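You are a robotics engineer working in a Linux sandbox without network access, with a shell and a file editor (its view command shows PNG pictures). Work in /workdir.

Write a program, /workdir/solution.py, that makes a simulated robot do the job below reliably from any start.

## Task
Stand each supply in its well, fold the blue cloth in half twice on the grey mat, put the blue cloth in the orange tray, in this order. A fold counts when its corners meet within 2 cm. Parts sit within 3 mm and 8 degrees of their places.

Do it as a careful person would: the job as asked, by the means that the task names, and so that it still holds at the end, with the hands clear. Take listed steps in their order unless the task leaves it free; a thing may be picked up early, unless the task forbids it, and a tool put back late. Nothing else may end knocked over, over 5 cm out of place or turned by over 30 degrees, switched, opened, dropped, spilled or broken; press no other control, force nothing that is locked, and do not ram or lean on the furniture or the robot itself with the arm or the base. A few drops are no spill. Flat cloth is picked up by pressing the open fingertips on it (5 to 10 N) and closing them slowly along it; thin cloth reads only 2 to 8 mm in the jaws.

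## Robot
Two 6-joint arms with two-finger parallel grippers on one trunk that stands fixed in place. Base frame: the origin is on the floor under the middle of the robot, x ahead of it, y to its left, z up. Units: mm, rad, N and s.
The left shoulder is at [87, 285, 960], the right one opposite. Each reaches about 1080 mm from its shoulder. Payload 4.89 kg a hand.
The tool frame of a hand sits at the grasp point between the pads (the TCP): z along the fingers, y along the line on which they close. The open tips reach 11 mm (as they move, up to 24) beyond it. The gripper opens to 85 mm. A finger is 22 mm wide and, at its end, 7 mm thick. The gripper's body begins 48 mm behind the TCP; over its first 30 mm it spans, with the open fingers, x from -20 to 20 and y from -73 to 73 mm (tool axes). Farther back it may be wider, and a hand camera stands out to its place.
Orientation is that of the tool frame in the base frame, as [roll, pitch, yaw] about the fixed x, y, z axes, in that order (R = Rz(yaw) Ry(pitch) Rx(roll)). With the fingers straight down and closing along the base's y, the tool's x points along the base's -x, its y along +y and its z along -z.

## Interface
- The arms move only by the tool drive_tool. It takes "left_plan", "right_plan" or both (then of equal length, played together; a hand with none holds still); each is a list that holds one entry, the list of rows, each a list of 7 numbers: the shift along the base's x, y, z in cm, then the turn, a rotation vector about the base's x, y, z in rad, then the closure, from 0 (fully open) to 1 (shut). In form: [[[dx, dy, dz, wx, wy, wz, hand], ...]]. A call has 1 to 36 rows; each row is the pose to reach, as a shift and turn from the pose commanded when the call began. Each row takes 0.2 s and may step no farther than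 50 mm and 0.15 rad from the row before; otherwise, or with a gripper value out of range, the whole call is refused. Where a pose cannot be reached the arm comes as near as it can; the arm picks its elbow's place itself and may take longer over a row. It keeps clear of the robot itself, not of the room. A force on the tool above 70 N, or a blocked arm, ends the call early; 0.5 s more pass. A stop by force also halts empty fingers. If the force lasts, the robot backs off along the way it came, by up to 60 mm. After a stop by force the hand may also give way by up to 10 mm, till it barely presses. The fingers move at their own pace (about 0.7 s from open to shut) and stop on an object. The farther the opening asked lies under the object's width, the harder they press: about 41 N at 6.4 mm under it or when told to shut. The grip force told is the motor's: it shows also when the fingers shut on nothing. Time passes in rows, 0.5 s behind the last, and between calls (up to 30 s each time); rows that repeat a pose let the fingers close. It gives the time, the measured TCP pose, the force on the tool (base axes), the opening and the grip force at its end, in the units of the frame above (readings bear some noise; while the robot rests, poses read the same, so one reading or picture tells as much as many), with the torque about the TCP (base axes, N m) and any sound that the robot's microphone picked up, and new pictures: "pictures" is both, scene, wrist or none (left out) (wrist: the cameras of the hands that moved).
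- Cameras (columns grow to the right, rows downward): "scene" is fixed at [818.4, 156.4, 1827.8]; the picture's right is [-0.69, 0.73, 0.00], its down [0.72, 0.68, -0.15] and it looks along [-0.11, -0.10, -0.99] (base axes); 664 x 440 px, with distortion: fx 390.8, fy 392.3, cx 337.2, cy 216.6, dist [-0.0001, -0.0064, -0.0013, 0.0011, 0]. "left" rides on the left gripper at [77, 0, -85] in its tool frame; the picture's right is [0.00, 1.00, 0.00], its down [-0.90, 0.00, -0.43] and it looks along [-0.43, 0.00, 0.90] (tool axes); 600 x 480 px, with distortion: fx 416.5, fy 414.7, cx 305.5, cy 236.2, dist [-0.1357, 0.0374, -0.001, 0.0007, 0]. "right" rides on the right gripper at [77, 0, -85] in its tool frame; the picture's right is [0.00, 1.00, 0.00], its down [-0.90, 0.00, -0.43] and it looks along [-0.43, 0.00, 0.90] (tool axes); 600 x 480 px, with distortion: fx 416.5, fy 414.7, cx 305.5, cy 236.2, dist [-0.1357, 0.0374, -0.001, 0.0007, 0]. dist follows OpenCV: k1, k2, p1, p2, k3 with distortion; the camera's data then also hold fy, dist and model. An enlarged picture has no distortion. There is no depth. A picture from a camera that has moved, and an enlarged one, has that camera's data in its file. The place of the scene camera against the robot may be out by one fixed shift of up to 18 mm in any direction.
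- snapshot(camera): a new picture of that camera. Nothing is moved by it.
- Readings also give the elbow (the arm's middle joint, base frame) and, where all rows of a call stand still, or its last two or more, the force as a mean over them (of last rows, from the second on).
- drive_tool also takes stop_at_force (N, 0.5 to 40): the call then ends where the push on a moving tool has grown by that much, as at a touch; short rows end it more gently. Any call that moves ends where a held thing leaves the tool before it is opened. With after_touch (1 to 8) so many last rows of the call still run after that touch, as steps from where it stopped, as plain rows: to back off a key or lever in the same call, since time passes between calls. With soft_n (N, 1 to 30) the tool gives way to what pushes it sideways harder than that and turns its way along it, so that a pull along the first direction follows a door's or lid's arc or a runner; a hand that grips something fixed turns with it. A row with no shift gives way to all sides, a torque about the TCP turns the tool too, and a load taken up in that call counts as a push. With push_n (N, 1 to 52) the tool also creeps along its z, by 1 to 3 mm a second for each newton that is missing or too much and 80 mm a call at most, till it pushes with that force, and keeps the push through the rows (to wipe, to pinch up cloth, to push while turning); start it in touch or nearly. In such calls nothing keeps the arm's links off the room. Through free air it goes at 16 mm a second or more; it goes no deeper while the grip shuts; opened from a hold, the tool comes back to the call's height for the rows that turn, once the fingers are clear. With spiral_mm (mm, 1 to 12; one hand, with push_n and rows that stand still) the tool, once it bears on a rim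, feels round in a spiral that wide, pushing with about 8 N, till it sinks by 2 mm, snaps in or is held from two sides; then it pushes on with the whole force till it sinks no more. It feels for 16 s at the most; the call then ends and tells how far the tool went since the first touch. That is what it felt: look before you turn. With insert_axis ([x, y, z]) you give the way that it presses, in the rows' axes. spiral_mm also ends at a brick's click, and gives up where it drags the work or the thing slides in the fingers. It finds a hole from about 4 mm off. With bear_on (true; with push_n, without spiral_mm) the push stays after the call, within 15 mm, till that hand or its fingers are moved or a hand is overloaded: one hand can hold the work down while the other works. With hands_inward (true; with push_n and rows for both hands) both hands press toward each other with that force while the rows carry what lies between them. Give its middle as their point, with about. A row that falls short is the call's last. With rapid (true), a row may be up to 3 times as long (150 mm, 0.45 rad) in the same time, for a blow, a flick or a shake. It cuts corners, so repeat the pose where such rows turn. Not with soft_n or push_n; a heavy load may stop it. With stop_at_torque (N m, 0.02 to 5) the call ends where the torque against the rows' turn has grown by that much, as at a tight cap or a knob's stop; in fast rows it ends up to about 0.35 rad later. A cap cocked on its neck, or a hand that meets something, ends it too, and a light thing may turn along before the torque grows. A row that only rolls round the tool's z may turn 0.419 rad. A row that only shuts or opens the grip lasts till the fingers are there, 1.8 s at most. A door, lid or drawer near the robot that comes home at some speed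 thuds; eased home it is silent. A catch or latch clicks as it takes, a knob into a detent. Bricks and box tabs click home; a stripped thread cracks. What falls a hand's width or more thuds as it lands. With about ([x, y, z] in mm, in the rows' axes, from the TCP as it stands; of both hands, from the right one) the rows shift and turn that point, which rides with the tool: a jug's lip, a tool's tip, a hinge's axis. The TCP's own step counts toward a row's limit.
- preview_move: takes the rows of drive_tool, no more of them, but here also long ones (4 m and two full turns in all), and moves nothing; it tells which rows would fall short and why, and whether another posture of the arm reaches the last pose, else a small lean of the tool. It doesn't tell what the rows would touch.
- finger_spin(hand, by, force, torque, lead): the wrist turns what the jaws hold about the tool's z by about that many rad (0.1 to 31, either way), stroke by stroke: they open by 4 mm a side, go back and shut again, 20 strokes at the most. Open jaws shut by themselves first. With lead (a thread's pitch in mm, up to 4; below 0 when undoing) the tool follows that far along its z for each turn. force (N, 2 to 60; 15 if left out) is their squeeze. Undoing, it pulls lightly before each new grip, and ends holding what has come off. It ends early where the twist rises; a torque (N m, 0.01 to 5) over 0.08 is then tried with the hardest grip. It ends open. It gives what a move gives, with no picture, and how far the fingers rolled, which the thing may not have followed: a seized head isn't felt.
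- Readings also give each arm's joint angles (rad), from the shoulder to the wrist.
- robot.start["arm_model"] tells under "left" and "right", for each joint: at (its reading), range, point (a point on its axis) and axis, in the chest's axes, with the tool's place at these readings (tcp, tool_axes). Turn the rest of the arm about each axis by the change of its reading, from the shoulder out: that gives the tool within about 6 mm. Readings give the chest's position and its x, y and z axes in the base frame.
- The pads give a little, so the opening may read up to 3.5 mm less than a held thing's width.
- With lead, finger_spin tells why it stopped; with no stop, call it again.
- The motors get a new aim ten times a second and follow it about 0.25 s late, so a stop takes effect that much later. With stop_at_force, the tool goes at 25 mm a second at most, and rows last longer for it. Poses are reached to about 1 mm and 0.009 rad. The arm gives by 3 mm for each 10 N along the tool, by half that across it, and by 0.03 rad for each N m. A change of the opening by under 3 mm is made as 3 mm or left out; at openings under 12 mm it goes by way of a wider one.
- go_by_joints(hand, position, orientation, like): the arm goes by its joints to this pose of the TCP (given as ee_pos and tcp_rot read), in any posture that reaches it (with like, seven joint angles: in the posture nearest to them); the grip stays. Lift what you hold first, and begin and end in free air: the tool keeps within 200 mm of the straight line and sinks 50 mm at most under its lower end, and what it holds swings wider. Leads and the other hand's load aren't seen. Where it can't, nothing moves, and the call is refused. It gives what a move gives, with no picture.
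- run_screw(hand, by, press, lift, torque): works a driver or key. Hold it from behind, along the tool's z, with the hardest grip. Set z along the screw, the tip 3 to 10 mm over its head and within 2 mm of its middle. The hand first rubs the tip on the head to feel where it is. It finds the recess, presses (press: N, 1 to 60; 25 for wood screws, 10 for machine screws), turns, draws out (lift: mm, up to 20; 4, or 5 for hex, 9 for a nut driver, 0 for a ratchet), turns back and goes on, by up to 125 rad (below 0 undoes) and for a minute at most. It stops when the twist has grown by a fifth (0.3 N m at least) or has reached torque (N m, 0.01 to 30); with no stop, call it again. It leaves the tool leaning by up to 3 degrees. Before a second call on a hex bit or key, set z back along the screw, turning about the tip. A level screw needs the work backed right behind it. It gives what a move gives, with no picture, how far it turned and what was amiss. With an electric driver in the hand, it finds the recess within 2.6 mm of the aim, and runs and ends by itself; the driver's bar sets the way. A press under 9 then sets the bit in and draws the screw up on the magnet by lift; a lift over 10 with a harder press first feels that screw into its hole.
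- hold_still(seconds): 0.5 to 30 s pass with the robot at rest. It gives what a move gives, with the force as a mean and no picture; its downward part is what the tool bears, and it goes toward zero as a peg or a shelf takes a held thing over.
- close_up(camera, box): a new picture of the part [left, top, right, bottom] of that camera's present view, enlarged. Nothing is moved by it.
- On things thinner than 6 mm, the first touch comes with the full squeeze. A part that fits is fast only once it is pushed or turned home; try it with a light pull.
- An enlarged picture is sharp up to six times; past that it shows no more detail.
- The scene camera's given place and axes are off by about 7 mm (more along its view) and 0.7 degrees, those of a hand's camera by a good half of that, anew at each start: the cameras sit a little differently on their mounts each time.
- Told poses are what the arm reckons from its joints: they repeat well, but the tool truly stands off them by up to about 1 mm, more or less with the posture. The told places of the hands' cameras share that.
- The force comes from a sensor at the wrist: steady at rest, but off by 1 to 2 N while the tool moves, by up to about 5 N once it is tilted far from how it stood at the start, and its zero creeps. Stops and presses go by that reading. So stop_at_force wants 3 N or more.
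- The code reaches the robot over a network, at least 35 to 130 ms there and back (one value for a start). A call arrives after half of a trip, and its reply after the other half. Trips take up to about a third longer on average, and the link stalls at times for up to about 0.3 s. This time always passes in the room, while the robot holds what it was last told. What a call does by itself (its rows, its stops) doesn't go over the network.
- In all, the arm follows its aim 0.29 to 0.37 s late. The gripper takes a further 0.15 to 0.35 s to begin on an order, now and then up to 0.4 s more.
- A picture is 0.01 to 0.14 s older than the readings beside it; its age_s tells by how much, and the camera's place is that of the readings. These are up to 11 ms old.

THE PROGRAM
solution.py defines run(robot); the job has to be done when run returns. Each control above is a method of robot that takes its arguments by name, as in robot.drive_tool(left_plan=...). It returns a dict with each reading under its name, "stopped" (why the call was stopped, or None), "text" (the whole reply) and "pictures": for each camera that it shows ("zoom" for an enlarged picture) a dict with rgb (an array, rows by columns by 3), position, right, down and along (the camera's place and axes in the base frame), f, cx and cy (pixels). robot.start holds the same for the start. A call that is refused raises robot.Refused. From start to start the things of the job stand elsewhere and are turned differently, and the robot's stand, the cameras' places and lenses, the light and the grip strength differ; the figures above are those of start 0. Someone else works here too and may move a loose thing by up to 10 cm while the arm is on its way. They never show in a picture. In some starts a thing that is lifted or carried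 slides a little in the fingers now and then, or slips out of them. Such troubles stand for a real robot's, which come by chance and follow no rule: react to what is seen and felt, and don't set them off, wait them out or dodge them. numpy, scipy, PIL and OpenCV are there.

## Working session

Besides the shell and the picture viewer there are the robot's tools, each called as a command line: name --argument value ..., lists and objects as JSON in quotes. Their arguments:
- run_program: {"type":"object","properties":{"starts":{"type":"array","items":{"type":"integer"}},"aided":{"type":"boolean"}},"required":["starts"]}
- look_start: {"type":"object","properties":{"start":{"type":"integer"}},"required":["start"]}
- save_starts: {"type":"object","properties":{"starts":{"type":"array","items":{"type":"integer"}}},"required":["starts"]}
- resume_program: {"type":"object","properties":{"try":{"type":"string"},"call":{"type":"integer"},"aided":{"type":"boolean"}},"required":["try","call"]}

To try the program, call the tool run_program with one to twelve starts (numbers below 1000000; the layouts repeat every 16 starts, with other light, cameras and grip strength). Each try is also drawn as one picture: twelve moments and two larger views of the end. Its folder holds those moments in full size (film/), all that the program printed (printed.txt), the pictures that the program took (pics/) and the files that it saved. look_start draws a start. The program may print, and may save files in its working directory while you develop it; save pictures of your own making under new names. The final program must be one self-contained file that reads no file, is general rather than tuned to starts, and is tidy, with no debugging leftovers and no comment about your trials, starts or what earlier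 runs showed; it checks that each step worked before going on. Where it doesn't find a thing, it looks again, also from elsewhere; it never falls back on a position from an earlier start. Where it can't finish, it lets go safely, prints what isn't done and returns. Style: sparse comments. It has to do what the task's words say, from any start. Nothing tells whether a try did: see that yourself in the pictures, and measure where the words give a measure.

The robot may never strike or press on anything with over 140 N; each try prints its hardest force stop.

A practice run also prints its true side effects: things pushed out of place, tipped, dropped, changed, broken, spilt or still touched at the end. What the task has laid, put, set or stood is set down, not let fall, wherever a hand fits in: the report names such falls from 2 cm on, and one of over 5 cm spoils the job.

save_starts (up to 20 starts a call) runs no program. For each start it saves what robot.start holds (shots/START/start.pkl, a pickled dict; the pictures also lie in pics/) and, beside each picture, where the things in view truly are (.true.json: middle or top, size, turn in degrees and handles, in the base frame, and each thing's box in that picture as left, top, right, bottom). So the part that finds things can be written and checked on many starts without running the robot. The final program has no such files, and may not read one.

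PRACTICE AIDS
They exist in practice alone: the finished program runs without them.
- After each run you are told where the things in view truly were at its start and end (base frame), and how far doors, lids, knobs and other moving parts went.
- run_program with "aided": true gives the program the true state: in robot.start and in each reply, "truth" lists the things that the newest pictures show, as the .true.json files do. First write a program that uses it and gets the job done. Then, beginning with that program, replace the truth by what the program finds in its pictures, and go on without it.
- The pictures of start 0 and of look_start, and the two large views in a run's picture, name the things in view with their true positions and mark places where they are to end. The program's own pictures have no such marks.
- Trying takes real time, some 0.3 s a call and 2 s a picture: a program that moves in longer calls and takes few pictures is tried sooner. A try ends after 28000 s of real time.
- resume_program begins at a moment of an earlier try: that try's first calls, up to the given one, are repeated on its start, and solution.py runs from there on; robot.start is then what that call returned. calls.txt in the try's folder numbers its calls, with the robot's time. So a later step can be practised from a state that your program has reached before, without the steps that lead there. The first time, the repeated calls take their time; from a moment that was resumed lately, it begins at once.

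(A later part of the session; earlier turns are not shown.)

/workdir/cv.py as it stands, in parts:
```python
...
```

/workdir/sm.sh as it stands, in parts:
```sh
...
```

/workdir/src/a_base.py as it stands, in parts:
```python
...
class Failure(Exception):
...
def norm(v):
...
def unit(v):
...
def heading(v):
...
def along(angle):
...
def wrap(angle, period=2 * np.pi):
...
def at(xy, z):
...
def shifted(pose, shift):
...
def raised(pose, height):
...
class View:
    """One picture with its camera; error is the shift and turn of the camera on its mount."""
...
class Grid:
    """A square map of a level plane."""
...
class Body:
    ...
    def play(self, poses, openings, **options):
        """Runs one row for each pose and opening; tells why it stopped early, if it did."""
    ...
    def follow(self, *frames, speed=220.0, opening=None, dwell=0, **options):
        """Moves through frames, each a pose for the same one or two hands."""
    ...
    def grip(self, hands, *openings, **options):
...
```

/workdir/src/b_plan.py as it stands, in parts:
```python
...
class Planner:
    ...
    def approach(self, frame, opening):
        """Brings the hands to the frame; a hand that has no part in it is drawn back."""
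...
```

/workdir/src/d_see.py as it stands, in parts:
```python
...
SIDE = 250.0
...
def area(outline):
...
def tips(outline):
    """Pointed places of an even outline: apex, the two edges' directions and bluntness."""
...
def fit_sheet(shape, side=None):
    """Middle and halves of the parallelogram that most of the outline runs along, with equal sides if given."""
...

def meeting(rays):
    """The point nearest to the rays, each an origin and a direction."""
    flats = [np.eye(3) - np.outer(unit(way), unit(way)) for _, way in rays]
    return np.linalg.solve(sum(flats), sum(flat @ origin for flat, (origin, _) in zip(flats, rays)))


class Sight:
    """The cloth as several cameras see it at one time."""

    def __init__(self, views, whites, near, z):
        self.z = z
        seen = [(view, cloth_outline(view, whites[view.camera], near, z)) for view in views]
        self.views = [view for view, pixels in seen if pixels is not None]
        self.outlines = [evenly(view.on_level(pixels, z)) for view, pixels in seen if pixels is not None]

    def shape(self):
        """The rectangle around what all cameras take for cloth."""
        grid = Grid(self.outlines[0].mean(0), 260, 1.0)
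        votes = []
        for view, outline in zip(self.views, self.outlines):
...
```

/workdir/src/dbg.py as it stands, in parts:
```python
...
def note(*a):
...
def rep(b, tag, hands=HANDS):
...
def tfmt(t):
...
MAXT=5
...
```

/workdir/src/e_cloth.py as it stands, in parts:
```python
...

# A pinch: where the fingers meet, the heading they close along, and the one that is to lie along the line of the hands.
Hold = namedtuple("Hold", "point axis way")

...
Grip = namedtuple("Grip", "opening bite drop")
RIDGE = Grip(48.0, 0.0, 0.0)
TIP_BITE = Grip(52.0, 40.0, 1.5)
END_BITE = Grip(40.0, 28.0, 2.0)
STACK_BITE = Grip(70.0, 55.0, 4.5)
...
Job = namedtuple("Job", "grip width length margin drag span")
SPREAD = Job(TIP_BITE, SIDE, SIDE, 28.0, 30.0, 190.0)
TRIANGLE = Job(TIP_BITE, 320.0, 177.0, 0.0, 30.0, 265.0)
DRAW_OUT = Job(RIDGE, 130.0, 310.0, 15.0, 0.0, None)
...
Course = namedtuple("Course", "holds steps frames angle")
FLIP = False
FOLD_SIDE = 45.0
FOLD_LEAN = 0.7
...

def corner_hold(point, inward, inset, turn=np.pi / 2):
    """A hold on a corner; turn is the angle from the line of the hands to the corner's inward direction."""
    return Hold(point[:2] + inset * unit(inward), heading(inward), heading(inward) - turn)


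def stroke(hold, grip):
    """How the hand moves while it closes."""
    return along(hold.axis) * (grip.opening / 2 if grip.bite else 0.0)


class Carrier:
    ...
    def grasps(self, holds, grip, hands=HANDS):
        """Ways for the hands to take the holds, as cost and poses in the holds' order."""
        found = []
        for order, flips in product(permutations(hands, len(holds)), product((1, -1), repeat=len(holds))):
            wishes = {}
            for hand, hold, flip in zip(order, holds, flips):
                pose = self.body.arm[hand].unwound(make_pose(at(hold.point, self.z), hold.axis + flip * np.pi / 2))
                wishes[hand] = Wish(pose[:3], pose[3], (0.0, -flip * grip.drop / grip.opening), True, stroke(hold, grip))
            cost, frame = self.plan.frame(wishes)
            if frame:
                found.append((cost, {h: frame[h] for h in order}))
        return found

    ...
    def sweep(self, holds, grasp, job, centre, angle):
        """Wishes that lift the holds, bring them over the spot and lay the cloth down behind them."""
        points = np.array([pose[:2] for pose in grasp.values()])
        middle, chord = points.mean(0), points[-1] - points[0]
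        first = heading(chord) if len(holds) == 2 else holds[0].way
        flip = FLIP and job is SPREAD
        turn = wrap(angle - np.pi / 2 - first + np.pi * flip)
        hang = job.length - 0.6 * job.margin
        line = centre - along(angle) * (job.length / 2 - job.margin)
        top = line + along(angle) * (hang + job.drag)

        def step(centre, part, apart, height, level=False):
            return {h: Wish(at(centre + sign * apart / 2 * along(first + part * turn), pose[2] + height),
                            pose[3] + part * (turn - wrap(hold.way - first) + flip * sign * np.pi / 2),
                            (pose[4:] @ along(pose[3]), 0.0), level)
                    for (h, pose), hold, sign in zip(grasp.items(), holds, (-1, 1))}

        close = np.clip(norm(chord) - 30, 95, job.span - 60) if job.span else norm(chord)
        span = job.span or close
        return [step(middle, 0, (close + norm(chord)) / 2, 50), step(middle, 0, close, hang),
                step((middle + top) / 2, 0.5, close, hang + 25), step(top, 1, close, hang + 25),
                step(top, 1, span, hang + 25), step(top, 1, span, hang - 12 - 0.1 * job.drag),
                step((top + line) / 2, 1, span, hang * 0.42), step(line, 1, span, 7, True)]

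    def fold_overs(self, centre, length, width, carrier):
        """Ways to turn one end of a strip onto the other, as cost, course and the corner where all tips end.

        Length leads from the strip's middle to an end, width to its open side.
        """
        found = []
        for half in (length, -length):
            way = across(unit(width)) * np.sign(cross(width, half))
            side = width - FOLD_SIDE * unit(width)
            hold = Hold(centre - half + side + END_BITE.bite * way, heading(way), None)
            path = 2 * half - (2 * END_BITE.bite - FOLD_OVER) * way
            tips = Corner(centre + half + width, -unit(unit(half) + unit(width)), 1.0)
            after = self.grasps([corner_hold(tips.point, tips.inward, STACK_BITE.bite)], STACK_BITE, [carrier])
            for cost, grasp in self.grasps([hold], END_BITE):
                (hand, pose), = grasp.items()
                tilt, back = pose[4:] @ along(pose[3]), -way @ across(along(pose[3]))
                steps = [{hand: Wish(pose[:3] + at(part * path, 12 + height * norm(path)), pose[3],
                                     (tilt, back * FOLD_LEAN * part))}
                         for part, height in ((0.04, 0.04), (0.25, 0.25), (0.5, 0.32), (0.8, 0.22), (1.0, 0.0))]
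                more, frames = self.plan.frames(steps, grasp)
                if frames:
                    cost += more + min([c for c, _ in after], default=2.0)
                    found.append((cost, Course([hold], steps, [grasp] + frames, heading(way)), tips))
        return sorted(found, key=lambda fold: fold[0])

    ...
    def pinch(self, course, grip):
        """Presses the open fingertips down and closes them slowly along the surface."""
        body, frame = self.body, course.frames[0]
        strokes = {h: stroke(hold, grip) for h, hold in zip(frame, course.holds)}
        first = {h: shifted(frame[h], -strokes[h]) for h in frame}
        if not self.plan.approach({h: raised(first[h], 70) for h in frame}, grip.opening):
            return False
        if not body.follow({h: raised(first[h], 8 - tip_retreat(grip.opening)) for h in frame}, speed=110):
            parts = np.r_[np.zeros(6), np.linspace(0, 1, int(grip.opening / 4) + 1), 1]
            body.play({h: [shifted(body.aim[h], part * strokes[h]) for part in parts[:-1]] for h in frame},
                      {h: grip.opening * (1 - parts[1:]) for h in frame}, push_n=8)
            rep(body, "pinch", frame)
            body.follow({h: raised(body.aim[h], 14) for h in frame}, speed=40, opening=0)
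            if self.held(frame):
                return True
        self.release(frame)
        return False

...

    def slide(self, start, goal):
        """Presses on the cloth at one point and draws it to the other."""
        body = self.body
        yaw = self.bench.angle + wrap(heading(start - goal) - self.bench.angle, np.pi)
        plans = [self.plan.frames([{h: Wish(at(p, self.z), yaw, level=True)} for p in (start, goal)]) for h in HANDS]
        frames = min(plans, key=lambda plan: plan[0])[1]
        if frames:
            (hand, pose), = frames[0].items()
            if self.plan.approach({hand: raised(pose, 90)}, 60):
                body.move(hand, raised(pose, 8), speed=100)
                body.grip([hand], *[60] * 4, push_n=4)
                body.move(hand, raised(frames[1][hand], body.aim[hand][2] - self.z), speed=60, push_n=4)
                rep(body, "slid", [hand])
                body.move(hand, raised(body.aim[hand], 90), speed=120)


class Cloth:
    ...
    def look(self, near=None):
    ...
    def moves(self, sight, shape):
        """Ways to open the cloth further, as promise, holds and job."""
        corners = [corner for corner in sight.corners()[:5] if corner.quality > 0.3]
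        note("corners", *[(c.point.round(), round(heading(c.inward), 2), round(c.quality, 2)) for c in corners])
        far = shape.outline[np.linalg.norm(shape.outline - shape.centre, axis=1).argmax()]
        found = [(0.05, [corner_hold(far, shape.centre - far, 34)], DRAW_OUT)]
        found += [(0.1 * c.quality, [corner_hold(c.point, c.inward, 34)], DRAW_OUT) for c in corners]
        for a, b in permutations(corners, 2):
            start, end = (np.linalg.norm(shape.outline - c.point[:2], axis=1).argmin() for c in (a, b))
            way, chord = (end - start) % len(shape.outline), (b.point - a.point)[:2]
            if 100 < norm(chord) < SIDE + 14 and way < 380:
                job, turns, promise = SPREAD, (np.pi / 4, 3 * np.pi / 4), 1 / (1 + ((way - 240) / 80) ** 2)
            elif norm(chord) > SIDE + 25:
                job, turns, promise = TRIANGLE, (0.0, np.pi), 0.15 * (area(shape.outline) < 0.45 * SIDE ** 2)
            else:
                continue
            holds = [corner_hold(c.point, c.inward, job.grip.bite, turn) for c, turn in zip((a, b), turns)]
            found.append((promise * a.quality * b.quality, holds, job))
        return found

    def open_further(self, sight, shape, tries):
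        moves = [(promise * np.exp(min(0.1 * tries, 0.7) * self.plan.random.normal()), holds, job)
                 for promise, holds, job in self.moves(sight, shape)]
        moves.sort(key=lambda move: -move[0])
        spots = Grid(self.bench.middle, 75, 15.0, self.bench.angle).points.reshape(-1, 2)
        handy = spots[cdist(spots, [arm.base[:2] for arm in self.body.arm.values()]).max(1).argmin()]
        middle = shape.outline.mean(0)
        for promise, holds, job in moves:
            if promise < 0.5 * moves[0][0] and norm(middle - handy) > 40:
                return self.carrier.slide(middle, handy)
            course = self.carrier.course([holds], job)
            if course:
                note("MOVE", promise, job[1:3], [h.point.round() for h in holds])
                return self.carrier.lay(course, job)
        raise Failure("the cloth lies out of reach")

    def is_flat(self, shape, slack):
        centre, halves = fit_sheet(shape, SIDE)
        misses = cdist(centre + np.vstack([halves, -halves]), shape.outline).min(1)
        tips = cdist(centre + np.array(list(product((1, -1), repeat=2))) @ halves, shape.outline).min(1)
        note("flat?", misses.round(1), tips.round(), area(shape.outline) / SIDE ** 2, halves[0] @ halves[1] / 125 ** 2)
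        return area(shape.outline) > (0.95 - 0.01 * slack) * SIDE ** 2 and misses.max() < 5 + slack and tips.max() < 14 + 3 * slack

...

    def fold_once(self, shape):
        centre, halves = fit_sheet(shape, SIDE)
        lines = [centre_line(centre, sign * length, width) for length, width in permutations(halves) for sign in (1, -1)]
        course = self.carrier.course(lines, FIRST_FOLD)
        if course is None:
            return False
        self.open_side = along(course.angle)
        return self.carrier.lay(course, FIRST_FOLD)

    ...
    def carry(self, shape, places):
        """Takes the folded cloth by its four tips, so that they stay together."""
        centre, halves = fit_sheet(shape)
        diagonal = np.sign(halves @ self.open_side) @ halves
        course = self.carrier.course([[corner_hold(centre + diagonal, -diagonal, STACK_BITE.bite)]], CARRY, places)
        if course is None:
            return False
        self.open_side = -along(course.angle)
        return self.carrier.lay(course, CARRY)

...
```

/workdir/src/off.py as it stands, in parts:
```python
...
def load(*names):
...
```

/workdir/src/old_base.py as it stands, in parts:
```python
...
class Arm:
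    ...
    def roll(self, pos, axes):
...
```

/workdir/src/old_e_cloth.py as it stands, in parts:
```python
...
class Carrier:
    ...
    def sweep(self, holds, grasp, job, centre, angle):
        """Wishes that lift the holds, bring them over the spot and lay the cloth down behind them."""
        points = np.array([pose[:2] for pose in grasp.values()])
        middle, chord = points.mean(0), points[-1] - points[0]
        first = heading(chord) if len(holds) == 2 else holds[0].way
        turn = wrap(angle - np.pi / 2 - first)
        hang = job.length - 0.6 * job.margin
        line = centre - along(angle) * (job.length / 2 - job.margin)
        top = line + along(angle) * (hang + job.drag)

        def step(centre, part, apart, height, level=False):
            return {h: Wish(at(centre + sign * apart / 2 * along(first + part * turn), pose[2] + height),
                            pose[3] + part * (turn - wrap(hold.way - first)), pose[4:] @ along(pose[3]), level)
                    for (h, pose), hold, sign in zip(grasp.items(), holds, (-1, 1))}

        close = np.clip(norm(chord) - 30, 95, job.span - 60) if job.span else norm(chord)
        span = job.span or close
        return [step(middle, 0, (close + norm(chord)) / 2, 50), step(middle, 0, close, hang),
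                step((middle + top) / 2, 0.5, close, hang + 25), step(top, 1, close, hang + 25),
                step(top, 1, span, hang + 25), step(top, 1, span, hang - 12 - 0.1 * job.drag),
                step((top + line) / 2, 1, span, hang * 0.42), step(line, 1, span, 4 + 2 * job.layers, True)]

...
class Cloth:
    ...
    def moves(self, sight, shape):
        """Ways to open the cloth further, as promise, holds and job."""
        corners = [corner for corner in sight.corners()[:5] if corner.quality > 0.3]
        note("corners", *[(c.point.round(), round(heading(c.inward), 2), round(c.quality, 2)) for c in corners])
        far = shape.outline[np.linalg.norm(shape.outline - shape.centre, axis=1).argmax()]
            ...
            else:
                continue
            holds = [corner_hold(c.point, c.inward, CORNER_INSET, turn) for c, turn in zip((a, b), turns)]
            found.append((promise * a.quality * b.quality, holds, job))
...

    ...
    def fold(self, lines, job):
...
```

View /workdir/view/m.png

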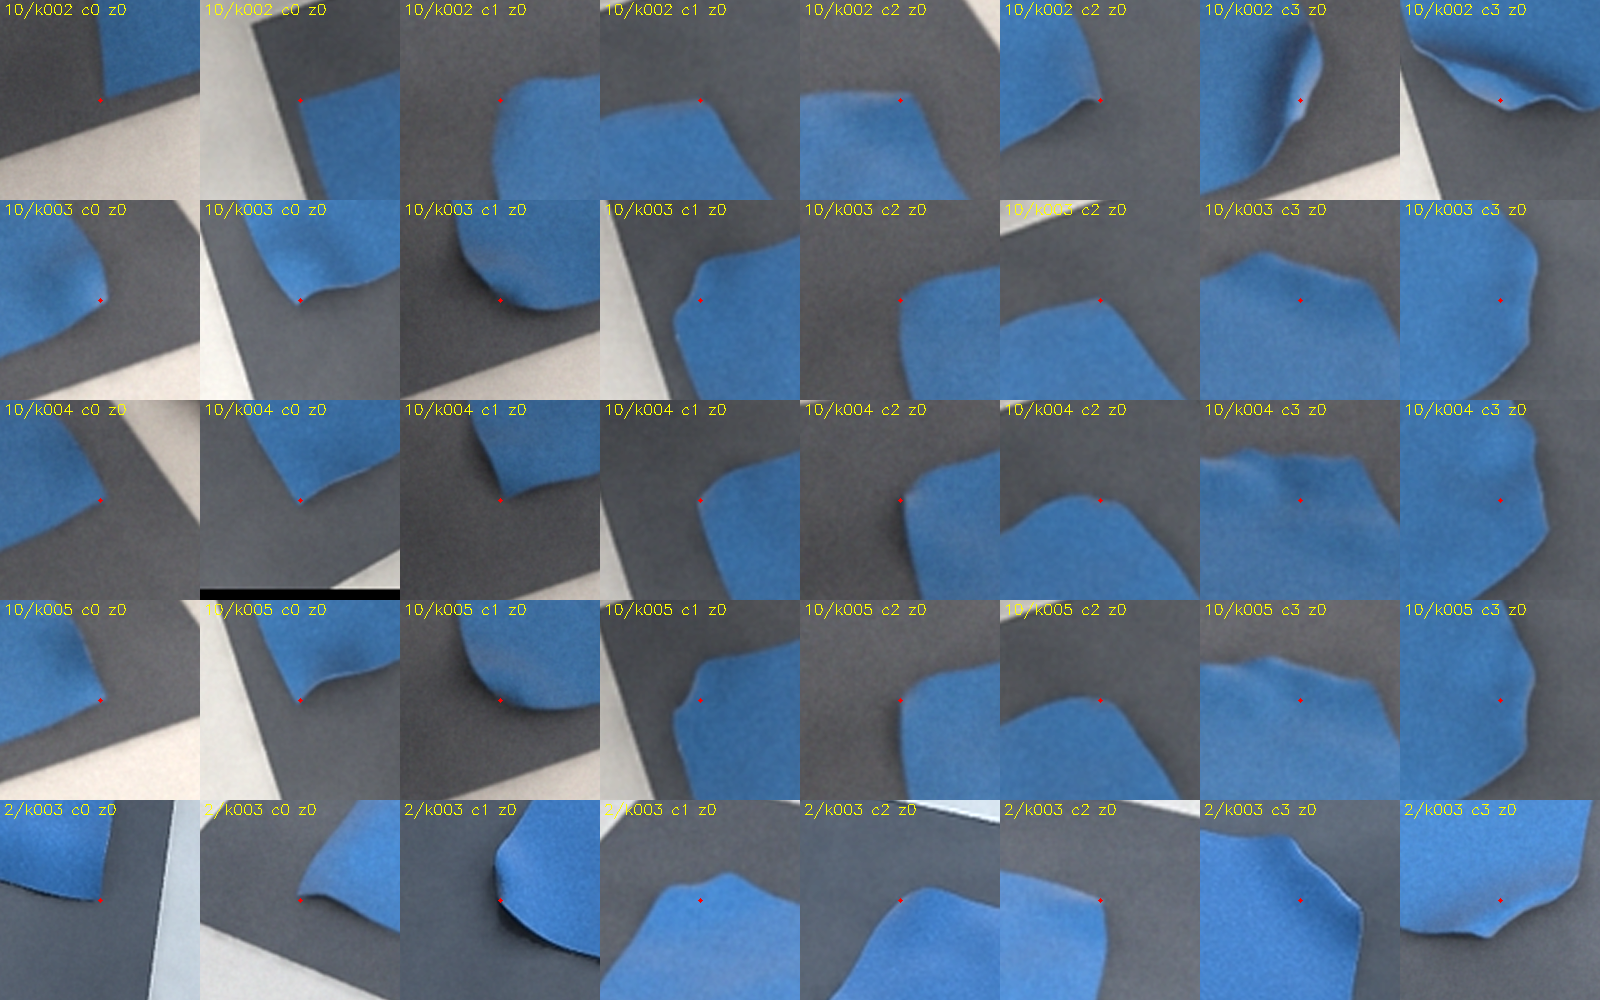

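```bash
cd /workdir && grep -A7 -m1 TROUBLE runs/028_start11/log.txt | tail -2 | cut -c1-400; grep -B3 -m1 TROUBLE runs/028_start11/log.txt | cut -c1-300
python3 - <<'E'
p='/workdir/src/e_cloth.py'; s=open(p).read()
def R(a,b):
    global s
    assert a in s, a
    s=s.replace(a,b)
R('''# A pinch: where the fingers meet, the heading they close along, and the one that is to lie along the line of the hands.
Hold = namedtuple("Hold", "point axis way")''','''# A pinch: where the fingers meet, the heading they close along, the heading that is to lie along the line
# of the hands, and how the hand moves while it closes.
Hold = namedtuple("Hold", "point axis way stroke", defaults=(None, np.zeros(2)))''')
R('''TIP_BITE = Grip(52.0, 40.0, 1.5)
''','')
R('''SPREAD = Job(TIP_BITE, SIDE, SIDE, 28.0, 30.0, 190.0)
TRIANGLE = Job(TIP_BITE, 320.0, 177.0, 0.0, 30.0, 265.0)''','''SPREAD = Job(RIDGE, SIDE, SIDE, 20.0, 30.0, 190.0)
TRIANGLE = Job(RIDGE, 320.0, 177.0, 0.0, 30.0, 285.0)''')
R('FLIP = False\n','CORNER_INSET = 24.0\n')
R('''def corner_hold(point, inward, inset, turn=np.pi / 2):
    """A hold on a corner; turn is the angle from the line of the hands to the corner's inward direction."""
    return Hold(point[:2] + inset * unit(inward), heading(inward), heading(inward) - turn)


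def stroke(hold, grip):
    """How the hand moves while it closes."""
    return along(hold.axis) * (grip.opening / 2 if grip.bite else 0.0)
''','''def corner_hold(point, inward, inset, turn=np.pi / 2):
    """A hold across a corner; turn is the angle from the line of the hands to the corner's inward direction."""
    return Hold(point[:2] + inset * unit(inward), heading(inward) + np.pi / 2, heading(inward) - turn)


def edge_hold(point, inward, grip):
    inward = unit(inward)
    return Hold(point + grip.bite * inward, heading(inward), heading(inward) - np.pi / 2, grip.opening / 2 * inward)
''')
R('True, stroke(hold, grip))','True, hold.stroke)')
R('''        flip = FLIP and job is SPREAD
        turn = wrap(angle - np.pi / 2 - first + np.pi * flip)''','''        turn = wrap(angle - np.pi / 2 - first)''')
R(' + flip * sign * np.pi / 2)',')')
R('Hold(centre - half + side + END_BITE.bite * way, heading(way), None)','edge_hold(centre - half + side, way, END_BITE)')
R('corner_hold(tips.point, tips.inward, STACK_BITE.bite)','edge_hold(tips.point, tips.inward, STACK_BITE)')
R('corner_hold(centre + diagonal, -diagonal, STACK_BITE.bite)','edge_hold(centre + diagonal, -diagonal, STACK_BITE)')
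R('{h: stroke(hold, grip) for','{h: hold.stroke for')
R('c.inward, job.grip.bite, turn)','c.inward, CORNER_INSET, turn)')
R('''    def slide(self''','''    def tug(self, ends, amount):
        """Presses on two corners and draws them apart."""
        body, way = self.body, unit(ends[1] - ends[0])
        holds = [Hold(end + sign * amount / 2 * way, heading(way) + np.pi / 2, None, sign * amount / 2 * way)
                 for end, sign in zip(ends, (-1, 1))]
        for _, frame in sorted(self.grasps(holds, RIDGE), key=lambda grasp: grasp[0]):
            strokes = {h: hold.stroke for h, hold in zip(frame, holds)}
            if self.plan.approach({h: shifted(frame[h], at(-strokes[h], 60)) for h in frame}, 30):
                body.follow({h: raised(body.aim[h], -55) for h in frame}, speed=110)
                parts = np.r_[np.zeros(6), np.linspace(0, 1, int(amount / 8) + 4), 1]
                body.play({h: [shifted(body.aim[h], part * strokes[h]) for part in parts] for h in frame},
                          {h: 30 + 5 * parts for h in frame}, push_n=4)
                rep(body, "tugged", frame)
                body.follow({h: raised(body.aim[h], 60) for h in frame}, speed=110)
                return True
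        return False

    def slide(self''')
R('''        spots = Grid(self.bench.middle, 75, 15.0, self.bench.angle).points.reshape(-1, 2)''','''        spots = Grid(self.bench.middle, 75, 15.0, self.bench.angle).points[2:-2].reshape(-1, 2)''')
a=s.index('    def is_flat('); b=s.index('    def fold_once(')
s=s[:a]+'''    def square_up(self, corners, slack):
        """Draws out the side or diagonal that falls short the most; False if none does."""
        sides = np.linalg.norm(corners - np.roll(corners, -1, 0), axis=1)
        diagonals = np.linalg.norm(corners[:2] - corners[2:], axis=1)
        needs = [(SIDE + 1 - side, i, (i + 1) % 4) for i, side in enumerate(sides)]
        needs += [(max(diagonals.mean(), (SIDE + 1) * np.sqrt(2)) - length, i, i + 2) for i, length in enumerate(diagonals)]
        inner = corners + 0.23 * (corners.mean(0) - corners)
        note("QUAD", sides.round(), diagonals.round())
        return any(need > 3 + slack and self.carrier.tug(inner[[i, j]], need + OVER) for need, i, j in sorted(needs, reverse=True))

    def spread(self):
        tugs = 0
        for tries in range(MAXT):
            sight = self.look()
            shape = sight.shape()
            if tries == MAXT - 1:
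                return shape
            if area(shape.outline) > 0.78 * SIDE ** 2:
                corners = quadrangle(shape)
                if tugs < 4 and self.square_up(corners, tugs / 2):
                    tugs += 1
                    continue
                blunt = cdist(corners, shape.outline).min(1)
                note("blunt", blunt.round(), area(shape.outline) / SIDE ** 2)
                if area(shape.outline) > 0.97 * SIDE ** 2 and blunt.max() < 16:
                    return shape
            self.open_further(sight, shape, tries)
            tugs = 0
        raise Failure("the cloth could not be spread")

'''+s[b:]
open(p,'w').write(s)
p='/workdir/src/d_see.py'; s=open(p).read()
R('''def meeting(rays):
    """The point nearest to the rays, each an origin and a direction."""
    flats = [np.eye(3) - np.outer(unit(way), unit(way)) for _, way in rays]
    return np.linalg.solve(sum(flats), sum(flat @ origin for flat, (origin, _) in zip(flats, rays)))
''','''def meeting(rays):
    """The point nearest to the rays, each an origin and a direction."""
    flats = [np.eye(len(way)) - np.outer(unit(way), unit(way)) for _, way in rays]
    return np.linalg.lstsq(sum(flats), sum(flat @ origin for flat, (origin, _) in zip(flats, rays)), rcond=None)[0]


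def quadrangle(shape):
    """Where the corners of a nearly flat sheet belong, going by the edges that lead to each."""
    centre, halves = fit_sheet(shape)
    shares = (shape.outline - centre) @ np.linalg.inv(halves)
    corners = []
    for signs in np.array([(1, 1), (-1, 1), (-1, -1), (1, -1)]):
        edges = []
        for out, on in permutations((shares * signs).T):
            points = shape.outline[(on > 0.1 * out) & (on < 0.75 * out)].astype(np.float32)
            edges.append(cv2.fitLine(points, cv2.DIST_HUBER, 0, 0.01, 0.01).reshape(2, 2)[::-1])
        corners.append(meeting(edges))
    return np.array(corners)
''')
open(p,'w').write(s)
E
cat > /tmp/q.py <<'E'
import sys; sys.path.insert(0,'/workdir/src')
from off import *
g=load('a_base.py','b_plan.py','c_room.py','d_see.py','e_cloth.py','dbg.py'); globals().update(g)
for f in sorted(glob.glob('/workdir/runs/022_start[0157]/k00[2-5]_look.pkl')+glob.glob('/workdir/runs/028_start10/k00[2-5]_look.pkl')):
    d=pickle.load(open(f,'rb')); sh=Sight([View(*x) for x in d[0]],*d[1:4]).shape()
    if area(sh.outline)<.78*62500: continue
    c=quadrangle(sh); print(f[-20:-9],round(area(sh.outline)/62500,2),np.linalg.norm(c-np.roll(c,-1,0),axis=1).round(),np.linalg.norm(c[:2]-c[2:],axis=1).round(),cdist(c,sh.outline).min(1).round(),tfmt(d[4]).split('gaps')[1])
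E
python3 /tmp/q.py; sed -i "s/for f in (0,1):/for f in (0,):/; s/corner_hold(tp.point,tp.inward,55)/edge_hold(tp.point,tp.inward,STACK_BITE)/" /tmp/t.py; python3 /tmp/t.py
```

```text
left_gripper_force:  {'left': array([ 740.332,   45.819, 1030.685,   -1.139,    0.169,   -0.368]), 'right': array([ 668.046, -229.956, 1056.805,    0.431,    0.25 ,    0.115])} {'left': array([ 705.621, -299.686,  819.307,    0.181,    0.526,    0.126]), 'right': array([ 864.144, -209.038,  813.907,    2.142,   -0.024,   -0.016])}
[147] TRAVEL TROUBLE clock: 64.1
[141] corners (array([ 876., -201.,  766.]), -2.57, np.float64(0.97)) (array([ 701., -315.,  744.]), 1.75, np.float64(0.4))
[142] plan (250.0, 250.0) 1.26 [('left', array([ 700.94, -274.11,  749.31,    0.18,    0.53,    0.13])), ('right', array([ 842.28, -223.11,  743.91,    2.14,   -0.02,   -0.02]))] [('left', array([678.42, -24.61, 756.31,  -2.36,  -0.32,  -0.32])), ('right', array([868.42, -24.88, 750.91,   2.35,   0.
[142] MOVE 0.4 (250.0, 250.0) [array([ 694., -275.]), array([ 842., -223.])]
[143] TRAVEL TROUBLE clock: 59.5
start0/k002 0.9 [237. 211. 255. 234.] [334. 329.] [3. 3. 4. 2.]  254 232 217 217 329 322
start0/k003 0.87 [313. 259. 253. 214.] [327. 404.] [ 3. 62.  2.  1.]  249 254 239 192 353 305
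start0/k004 0.86 [252. 240. 241. 207.] [325. 339.] [3. 2. 3. 3.]  249 246 241 186 349 300
start0/k005 0.86 [252. 191. 250. 244.] [315. 346.] [ 2.  1.  2. 10.]  241 255 235 173 344 292
start1/k002 0.98 [243. 241. 254. 256.] [363. 339.] [3. 0. 6. 7.]  255 241 249 247 359 342
start5/k003 0.97 [256. 244. 230. 247.] [339. 352.] [7. 5. 1. 2.]  255 239 242 249 355 340
start7/k002 0.97 [236. 244. 255. 246.] [343. 351.] [1. 6. 7. 2.]  254 234 251 244 353 342
tart10/k002 1.0 [253. 254. 246. 252.] [362. 349.] [ 2. 28. 12.  7.]  252 222 241 242 356 319
tart10/k003 1.02 [254. 253. 253. 257.] [363. 356.] [ 8. 15. 11. 22.]  238 228 225 241 348 309
tart10/k004 1.02 [258. 251. 247. 252.] [352. 361.] [ 6.  7. 20.  8.]  252 226 221 244 350 314
tart10/k005 1.02 [249. 252. 254. 254.] [361. 352.] [ 6. 19.  6. 15.]  242 227 228 241 353 309

start 0 [0] tray (851.1756591796875, -316.2550048828125) (198.00003051757812, 202.00001525878906) 0.02
[2s 1.30] [3s 0.13] [-39.   0.] 3.14 0.06 ['left'] [0s -0.01] 
start 1 [1s 0.78] [1s 0.03] [-10.   0.] 3.93 0.04 ['right'] [0s -0.05] 
start 4 [0s inf] [0s 0.50] [-40.  -0.] 1.57 0.04 ['right'] [0s -0.05] 
start 5 [0s inf] [2s 0.13] [-39.  -0.] 3.14 0.06 ['left'] [0s -0.01] 
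start 7 [1s 1.51] [1s 0.10] [-9. -0.] 3.14 0.04 ['right'] [0s -0.05] 
start 11 [1s 2.74] [1s 0.03] [-10.   0.] 3.93 0.04 ['right'] [0s -0.05] 
start 14 [1s 1.81] [1s 0.07] [-9.  0.] 3.14 0.06 ['right'] [0s -0.05] 
start 15 [3s 0.59] [2s 0.06] [-10.  -0.] 3.14 0.05 ['left'] [0s -0.02] 
```

```bash
cd /workdir && ls && wc -l src/* && cat src/a_base.py
```

```text
__pycache__
build.sh
cv.py
kv.py
lg.py
mont.py
pics
runs
seq.py
shots
sm.sh
solution.py
src
start0
variants.txt
view
  294 src/a_base.py
  127 src/b_plan.py
  197 src/c_room.py
  167 src/d_see.py
   79 src/dbg.py
  387 src/e_cloth.py
   17 src/exp.py
   20 src/exp_fold.py
   31 src/exp_loop.py
   11 src/kin_test.py
   13 src/logwrap.py
   19 src/off.py
  213 src/old_base.py
   66 src/old_dbg.py
  288 src/old_e_cloth.py
 1929 total
"""Stands the supplies in their wells, folds the cloth twice on the mat and lays it in the tray.

A pose is six numbers: the point between the shut fingertips, the yaw (the hand camera sits behind
that direction) and the lean, a level vector toward which the fingers tip.
"""
from collections import namedtuple
from itertools import combinations, islice, permutations, product

import cv2
import numpy as np
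from scipy import ndimage, optimize
from scipy.spatial.distance import cdist
from scipy.spatial.transform import Rotation as Rot

HANDS = ("left", "right")
OTHER = {"left": "right", "right": "left"}
FULL_OPENING = 85.0
TIP = 24.0
CAMERA_PLACE = np.array([77.0, 0.0, -85.0])
CAMERA_TILT = 0.445


class Failure(Exception):
    pass


# ---------------------------------------------------------------- geometry

def norm(v):
    return float(np.linalg.norm(v))


def unit(v):
    return np.asarray(v, float) / max(norm(v), 1e-9)


def heading(v):
    return float(np.arctan2(v[1], v[0]))


def along(angle):
    return np.array([np.cos(angle), np.sin(angle)])


def across(v):
    return np.array([-v[1], v[0]])


def turned(v, angle):
    return v[0] * along(angle) + v[1] * across(along(angle))


def wrap(angle, period=2 * np.pi):
    return (angle + period / 2) % period - period / 2


def at(xy, z):
    xy = np.asarray(xy, float)
    return np.concatenate([xy[..., :2], np.broadcast_to(z, xy.shape[:-1])[..., None]], -1)


def make_pose(point, yaw, lean=(0.0, 0.0)):
    return np.array([*point, yaw, *lean], float)


def shifted(pose, shift):
    return pose + np.r_[shift, np.zeros(6 - len(shift))]


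def raised(pose, height):
    return shifted(pose, [0.0, 0.0, height])


def tool_frame(pose):
    """TCP and tool axes of a pose."""
    lean = cv2.Rodrigues(np.array([pose[5], -pose[4], 0.0]))[0]
    c, s = along(pose[3])
    axes = lean @ np.array([[-c, -s, 0.0], [-s, c, 0.0], [0.0, 0.0, -1.0]])
    return pose[:3] - TIP * axes[:, 2], axes


def tip_retreat(opening):
    """How far the opened fingertips stand behind the shut ones."""
    return 57.15 - np.sqrt(57.15 ** 2 - (opening / 2 - 5.9) ** 2)


class View:
    """One picture with its camera; error is the shift and turn of the camera on its mount."""

    def __init__(self, picture, camera, error=np.zeros(6)):
        self.picture, self.camera = picture, camera
        self.rgb = np.ascontiguousarray(picture["rgb"])
        axes = np.array([picture[k] for k in ("right", "down", "along")], float)
        self.pos = np.array(picture["position"], float) + error[:3] @ axes
        self.axes = cv2.Rodrigues(np.array(error[3:], float))[0] @ axes
        self.f = np.array([picture["f"], picture.get("fy", picture["f"])], float)
        self.c = np.array([picture["cx"], picture["cy"]], float)
        self.dist = np.array(picture.get("dist", np.zeros(5)), float)
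        self.size = np.array(self.rgb.shape[1::-1])

    def project(self, points):
        q = (np.asarray(points, float) - self.pos) @ self.axes.T
        depth = np.maximum(q[..., 2], 1.0)
        x, y = q[..., 0] / depth, q[..., 1] / depth
        k1, k2, p1, p2, k3 = self.dist
        r = np.minimum(x * x + y * y, 1.5)
        gain = 1 + r * (k1 + r * (k2 + r * k3))
        u = x * gain + 2 * p1 * x * y + p2 * (r + 2 * x * x)
        v = y * gain + 2 * p2 * x * y + p1 * (r + 2 * y * y)
        return np.stack([u, v], -1) * self.f + self.c

    def rays(self, pixels):
        pixels = np.asarray(pixels, float)
        flat = ((pixels - self.c) / self.f).reshape(-1, 1, 2)
        if self.dist.any():
            flat = cv2.undistortPoints(flat, np.eye(3), self.dist)
        rays = np.c_[flat[:, 0], np.ones(len(flat))] @ self.axes
        return rays.reshape(pixels.shape[:-1] + (3,))

    def on_level(self, pixels, z):
        rays = self.rays(pixels)
        return (self.pos + rays * ((z - self.pos[2]) / rays[..., 2:]))[..., :2]

    def shows(self, points, margin=3):
        pixels = self.project(points)
        return ((pixels >= margin) & (pixels < self.size - margin)).all(-1)

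    def sample(self, points, image=None):
        """The picture at a two-dimensional array of points; zero outside it."""
        pixels = np.clip(self.project(points), -9, 9999).astype(np.float32)
        image = (self.rgb if image is None else image).astype(np.float32)
        return cv2.remap(image, pixels[..., 0], pixels[..., 1], cv2.INTER_LINEAR)


class Grid:
    """A square map of a level plane."""

    def __init__(self, centre, half, step, angle=0.0):
        self.step = step
        self.axes = np.array([along(angle), across(along(angle))])
        self.origin = np.asarray(centre, float)[:2] - half * self.axes.sum(0)
        count = int(2 * half / step) + 1
        self.points = self.place(np.stack(np.meshgrid(np.arange(count), np.arange(count)), -1))

    def place(self, cells):
        return self.origin + np.asarray(cells, float) * self.step @ self.axes

    def cell(self, xy):
        return (np.asarray(xy, float)[..., :2] - self.origin) @ self.axes.T / self.step


# ---------------------------------------------------------------- the robot

class Arm:
    """What one arm can reach, and the room that it takes."""

    def __init__(self, start, hand):
        model = start["arm_model"][hand]
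        point, axis, tcp = (np.array(model[k], float) for k in ("point", "axis", "tcp"))
        side = axis[1]
        self.base = np.array(start["chest position"]) + point[0] @ np.array(start["chest axes"])
        self.offset = (tcp - point[0]) @ side
        self.upper, self.fore = (norm(np.cross(point[j] - point[i], side)) for i, j in ((1, 3), (3, 4)))
        self.wrist = abs((point[6] - point[5]) @ axis[5])
        self.tool = abs((tcp - point[5]) @ axis[6])

    def wrist_frame(self, pos, axes):
        z = axes[:, 2]
        centre = pos - self.tool * z - self.base
        turn = heading(centre) - np.arcsin(np.clip(self.offset / norm(centre[:2]), -1, 1))
        side = np.array([-np.sin(turn), np.cos(turn), 0.0])
        ahead = unit([-z[2] * side[1], z[2] * side[0], z[0] * side[1] - z[1] * side[0]])
        return centre - self.wrist * ahead - self.offset * side, side, ahead, turn

    def unwound(self, pose):
        """The same pose with its yaw inside the last joint's range."""
        turn = self.wrist_frame(*tool_frame(pose))[3]
        return make_pose(pose[:3], turn + wrap(pose[3] - turn), pose[4:])

    def spare(self, pose):
        """Margin to the arm's limits, about in mm."""
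        pos, axes = tool_frame(pose)
        wrist, side, ahead, turn = self.wrist_frame(pos, axes)
        roll = np.arctan2(-axes[:, 1] @ ahead, -axes[:, 0] @ ahead)
        roll = pose[3] - turn + wrap(roll - pose[3] + turn)
        return min(self.upper + self.fore - norm(wrist), norm(wrist) - 200,
                   200 * (2.95 - abs(roll)), 500 * (0.92 - abs(axes[:, 2] @ side)))

    def balls(self, pose):
        """Rows of centre and radius; the last nine are the fingers."""
        pos, axes = tool_frame(pose)
        wrist, side, ahead, _ = self.wrist_frame(pos, axes)
        far = min(norm(wrist), self.upper + self.fore - 1)
        out = (self.upper ** 2 - self.fore ** 2 + far ** 2) / (2 * far)
        w = unit(wrist)
        over = np.array([-w[2] * side[1], w[2] * side[0], w[0] * side[1] - w[1] * side[0]])
        elbow = w * out + over * np.sqrt(max(self.upper ** 2 - out ** 2, 0))
        inward = self.offset * side
        arm = np.array([(inward, elbow + inward), (elbow - 0.3 * inward, elbow + 1.1 * inward), (elbow, wrist),
                        (wrist - 0.15 * inward, wrist + inward),
                        (wrist + inward - 20 * ahead, wrist + inward + self.wrist * ahead)]) + self.base
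        hand = np.array([((0, 0, -self.tool - 20), (0, 0, -85)), ((-45, 0, -130), (85, 0, -100)),
                         ((0, -45, -65), (0, 45, -65)), ((0, 0, -50), (0, 0, 5))]) @ axes.T + pos
        ends = np.vstack([arm, hand])
        part = np.linspace(0, 1, 9)[:, None]
        centres = ends[:, :1] * (1 - part) + ends[:, 1:] * part
        return np.c_[centres.reshape(-1, 3), np.repeat([62, 64, 46, 48, 48, 48, 30, 26, 20], 9)]


def gap(one, other):
    return float((cdist(one[:, :3], other[:, :3]) - one[:, 3:] - other[:, 3]).min(initial=np.inf))


class Body:
    """Motion in absolute poses, readings and pictures."""

    def __init__(self, robot):
        self.robot = robot
        self.state = robot.start
        self.arm = {h: Arm(robot.start, h) for h in HANDS}
        self.aim = {h: self.pose(h) for h in HANDS}
        self.opening = {h: min(self.width(h), FULL_OPENING) for h in HANDS}
        self.error = {camera: np.zeros(6) for camera in HANDS + ("scene",)}

    def pose(self, hand):
        axes = Rot.from_euler("xyz", self.state[hand + "_tcp_rot"]).as_matrix()
        z = axes[:, 2]
        lean = unit(z[:2]) * np.arctan2(norm(z[:2]), -z[2])
        yaw = heading(Rot.from_rotvec([-lean[1], lean[0], 0.0]).apply(-axes[:, 0]))
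        return self.arm[hand].unwound(make_pose(np.array(self.state[hand + "_ee_pos"]) + TIP * z, yaw, lean))

    def width(self, hand):
        return self.state[hand + "_gripper_width"]

    def force(self, hand):
        return np.array(self.state[hand + "_ft_force"], float)

    def play(self, poses, openings, **options):
        """Runs one row for each pose and opening; tells why it stopped early, if it did."""
        count = len(next(iter(poses.values())))
        for first in range(0, count, 36):
            last = min(first + 36, count)
            call = dict(options)
            for hand in poses:
                pos, axes = tool_frame(self.aim[hand])
                rows = []
                for pose, opening in zip(poses[hand][first:last], openings[hand][first:last]):
                    to, to_axes = tool_frame(pose)
                    row = (*(to - pos) / 10, *Rot.from_matrix(to_axes @ axes.T).as_rotvec(),
                           np.clip(1 - opening / FULL_OPENING, 0, 1))
                    rows.append([float(v) for v in row])
                call[hand + "_plan"] = [rows]
            self.state = self.robot.drive_tool(**call)
            stopped = self.state["stopped"] or ("out of reach" if "out of reach" in self.state["text"] else None)
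            for hand in poses:
                self.opening[hand] = openings[hand][last - 1]
                yielded = stopped or "push_n" in options or "soft_n" in options
                self.aim[hand] = self.pose(hand) if yielded else poses[hand][last - 1]
            if stopped:
                return stopped
        return None

    def follow(self, *frames, speed=220.0, opening=None, dwell=0, **options):
        """Moves through frames, each a pose for the same one or two hands."""
        poses = {h: [self.aim[h]] for h in frames[0]}
        for frame in frames:
            steps = {h: frame[h] - poses[h][-1] for h in poses}
            seconds = max(max(norm(s[:3]) / speed, (abs(s[3]) + norm(s[4:])) / 0.68) for s in steps.values())
            count = max(1, int(np.ceil(5 * seconds)))
            for hand, step in steps.items():
                poses[hand] += [frame[hand] - step * k / count for k in reversed(range(count))]
        poses = {h: rows[1:] + rows[-1:] * dwell for h, rows in poses.items()}
        openings = {h: [self.opening[h] if opening is None else opening] * len(poses[h]) for h in poses}
        return self.play(poses, openings, **options)

    def move(self, hand, *poses, **options):
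        return self.follow(*({hand: pose} for pose in poses), **options)

    def grip(self, hands, *openings, **options):
        return self.play({h: [self.aim[h]] * len(openings) for h in hands}, {h: openings for h in hands}, **options)

    def look(self, camera):
        return View(self.robot.snapshot(camera=camera)["pictures"][camera], camera, self.error[camera])

    def enlarge(self, view, points):
        """A close-up of the part of a camera's present view that holds the points."""
        pixels = view.project(points)
        low, high = pixels.min(0), pixels.max(0)
        half = view.size * np.clip(((high - low) / view.size).max(), 1 / 6, 1) / 2
        centre = np.clip((low + high) / 2, half, view.size - half)
        box = [int(round(v)) for v in (*(centre - half), *(centre + half))]
        picture = self.robot.close_up(camera=view.camera, box=box)["pictures"]["zoom"]
        return View(picture, view.camera, self.error[view.camera])
```

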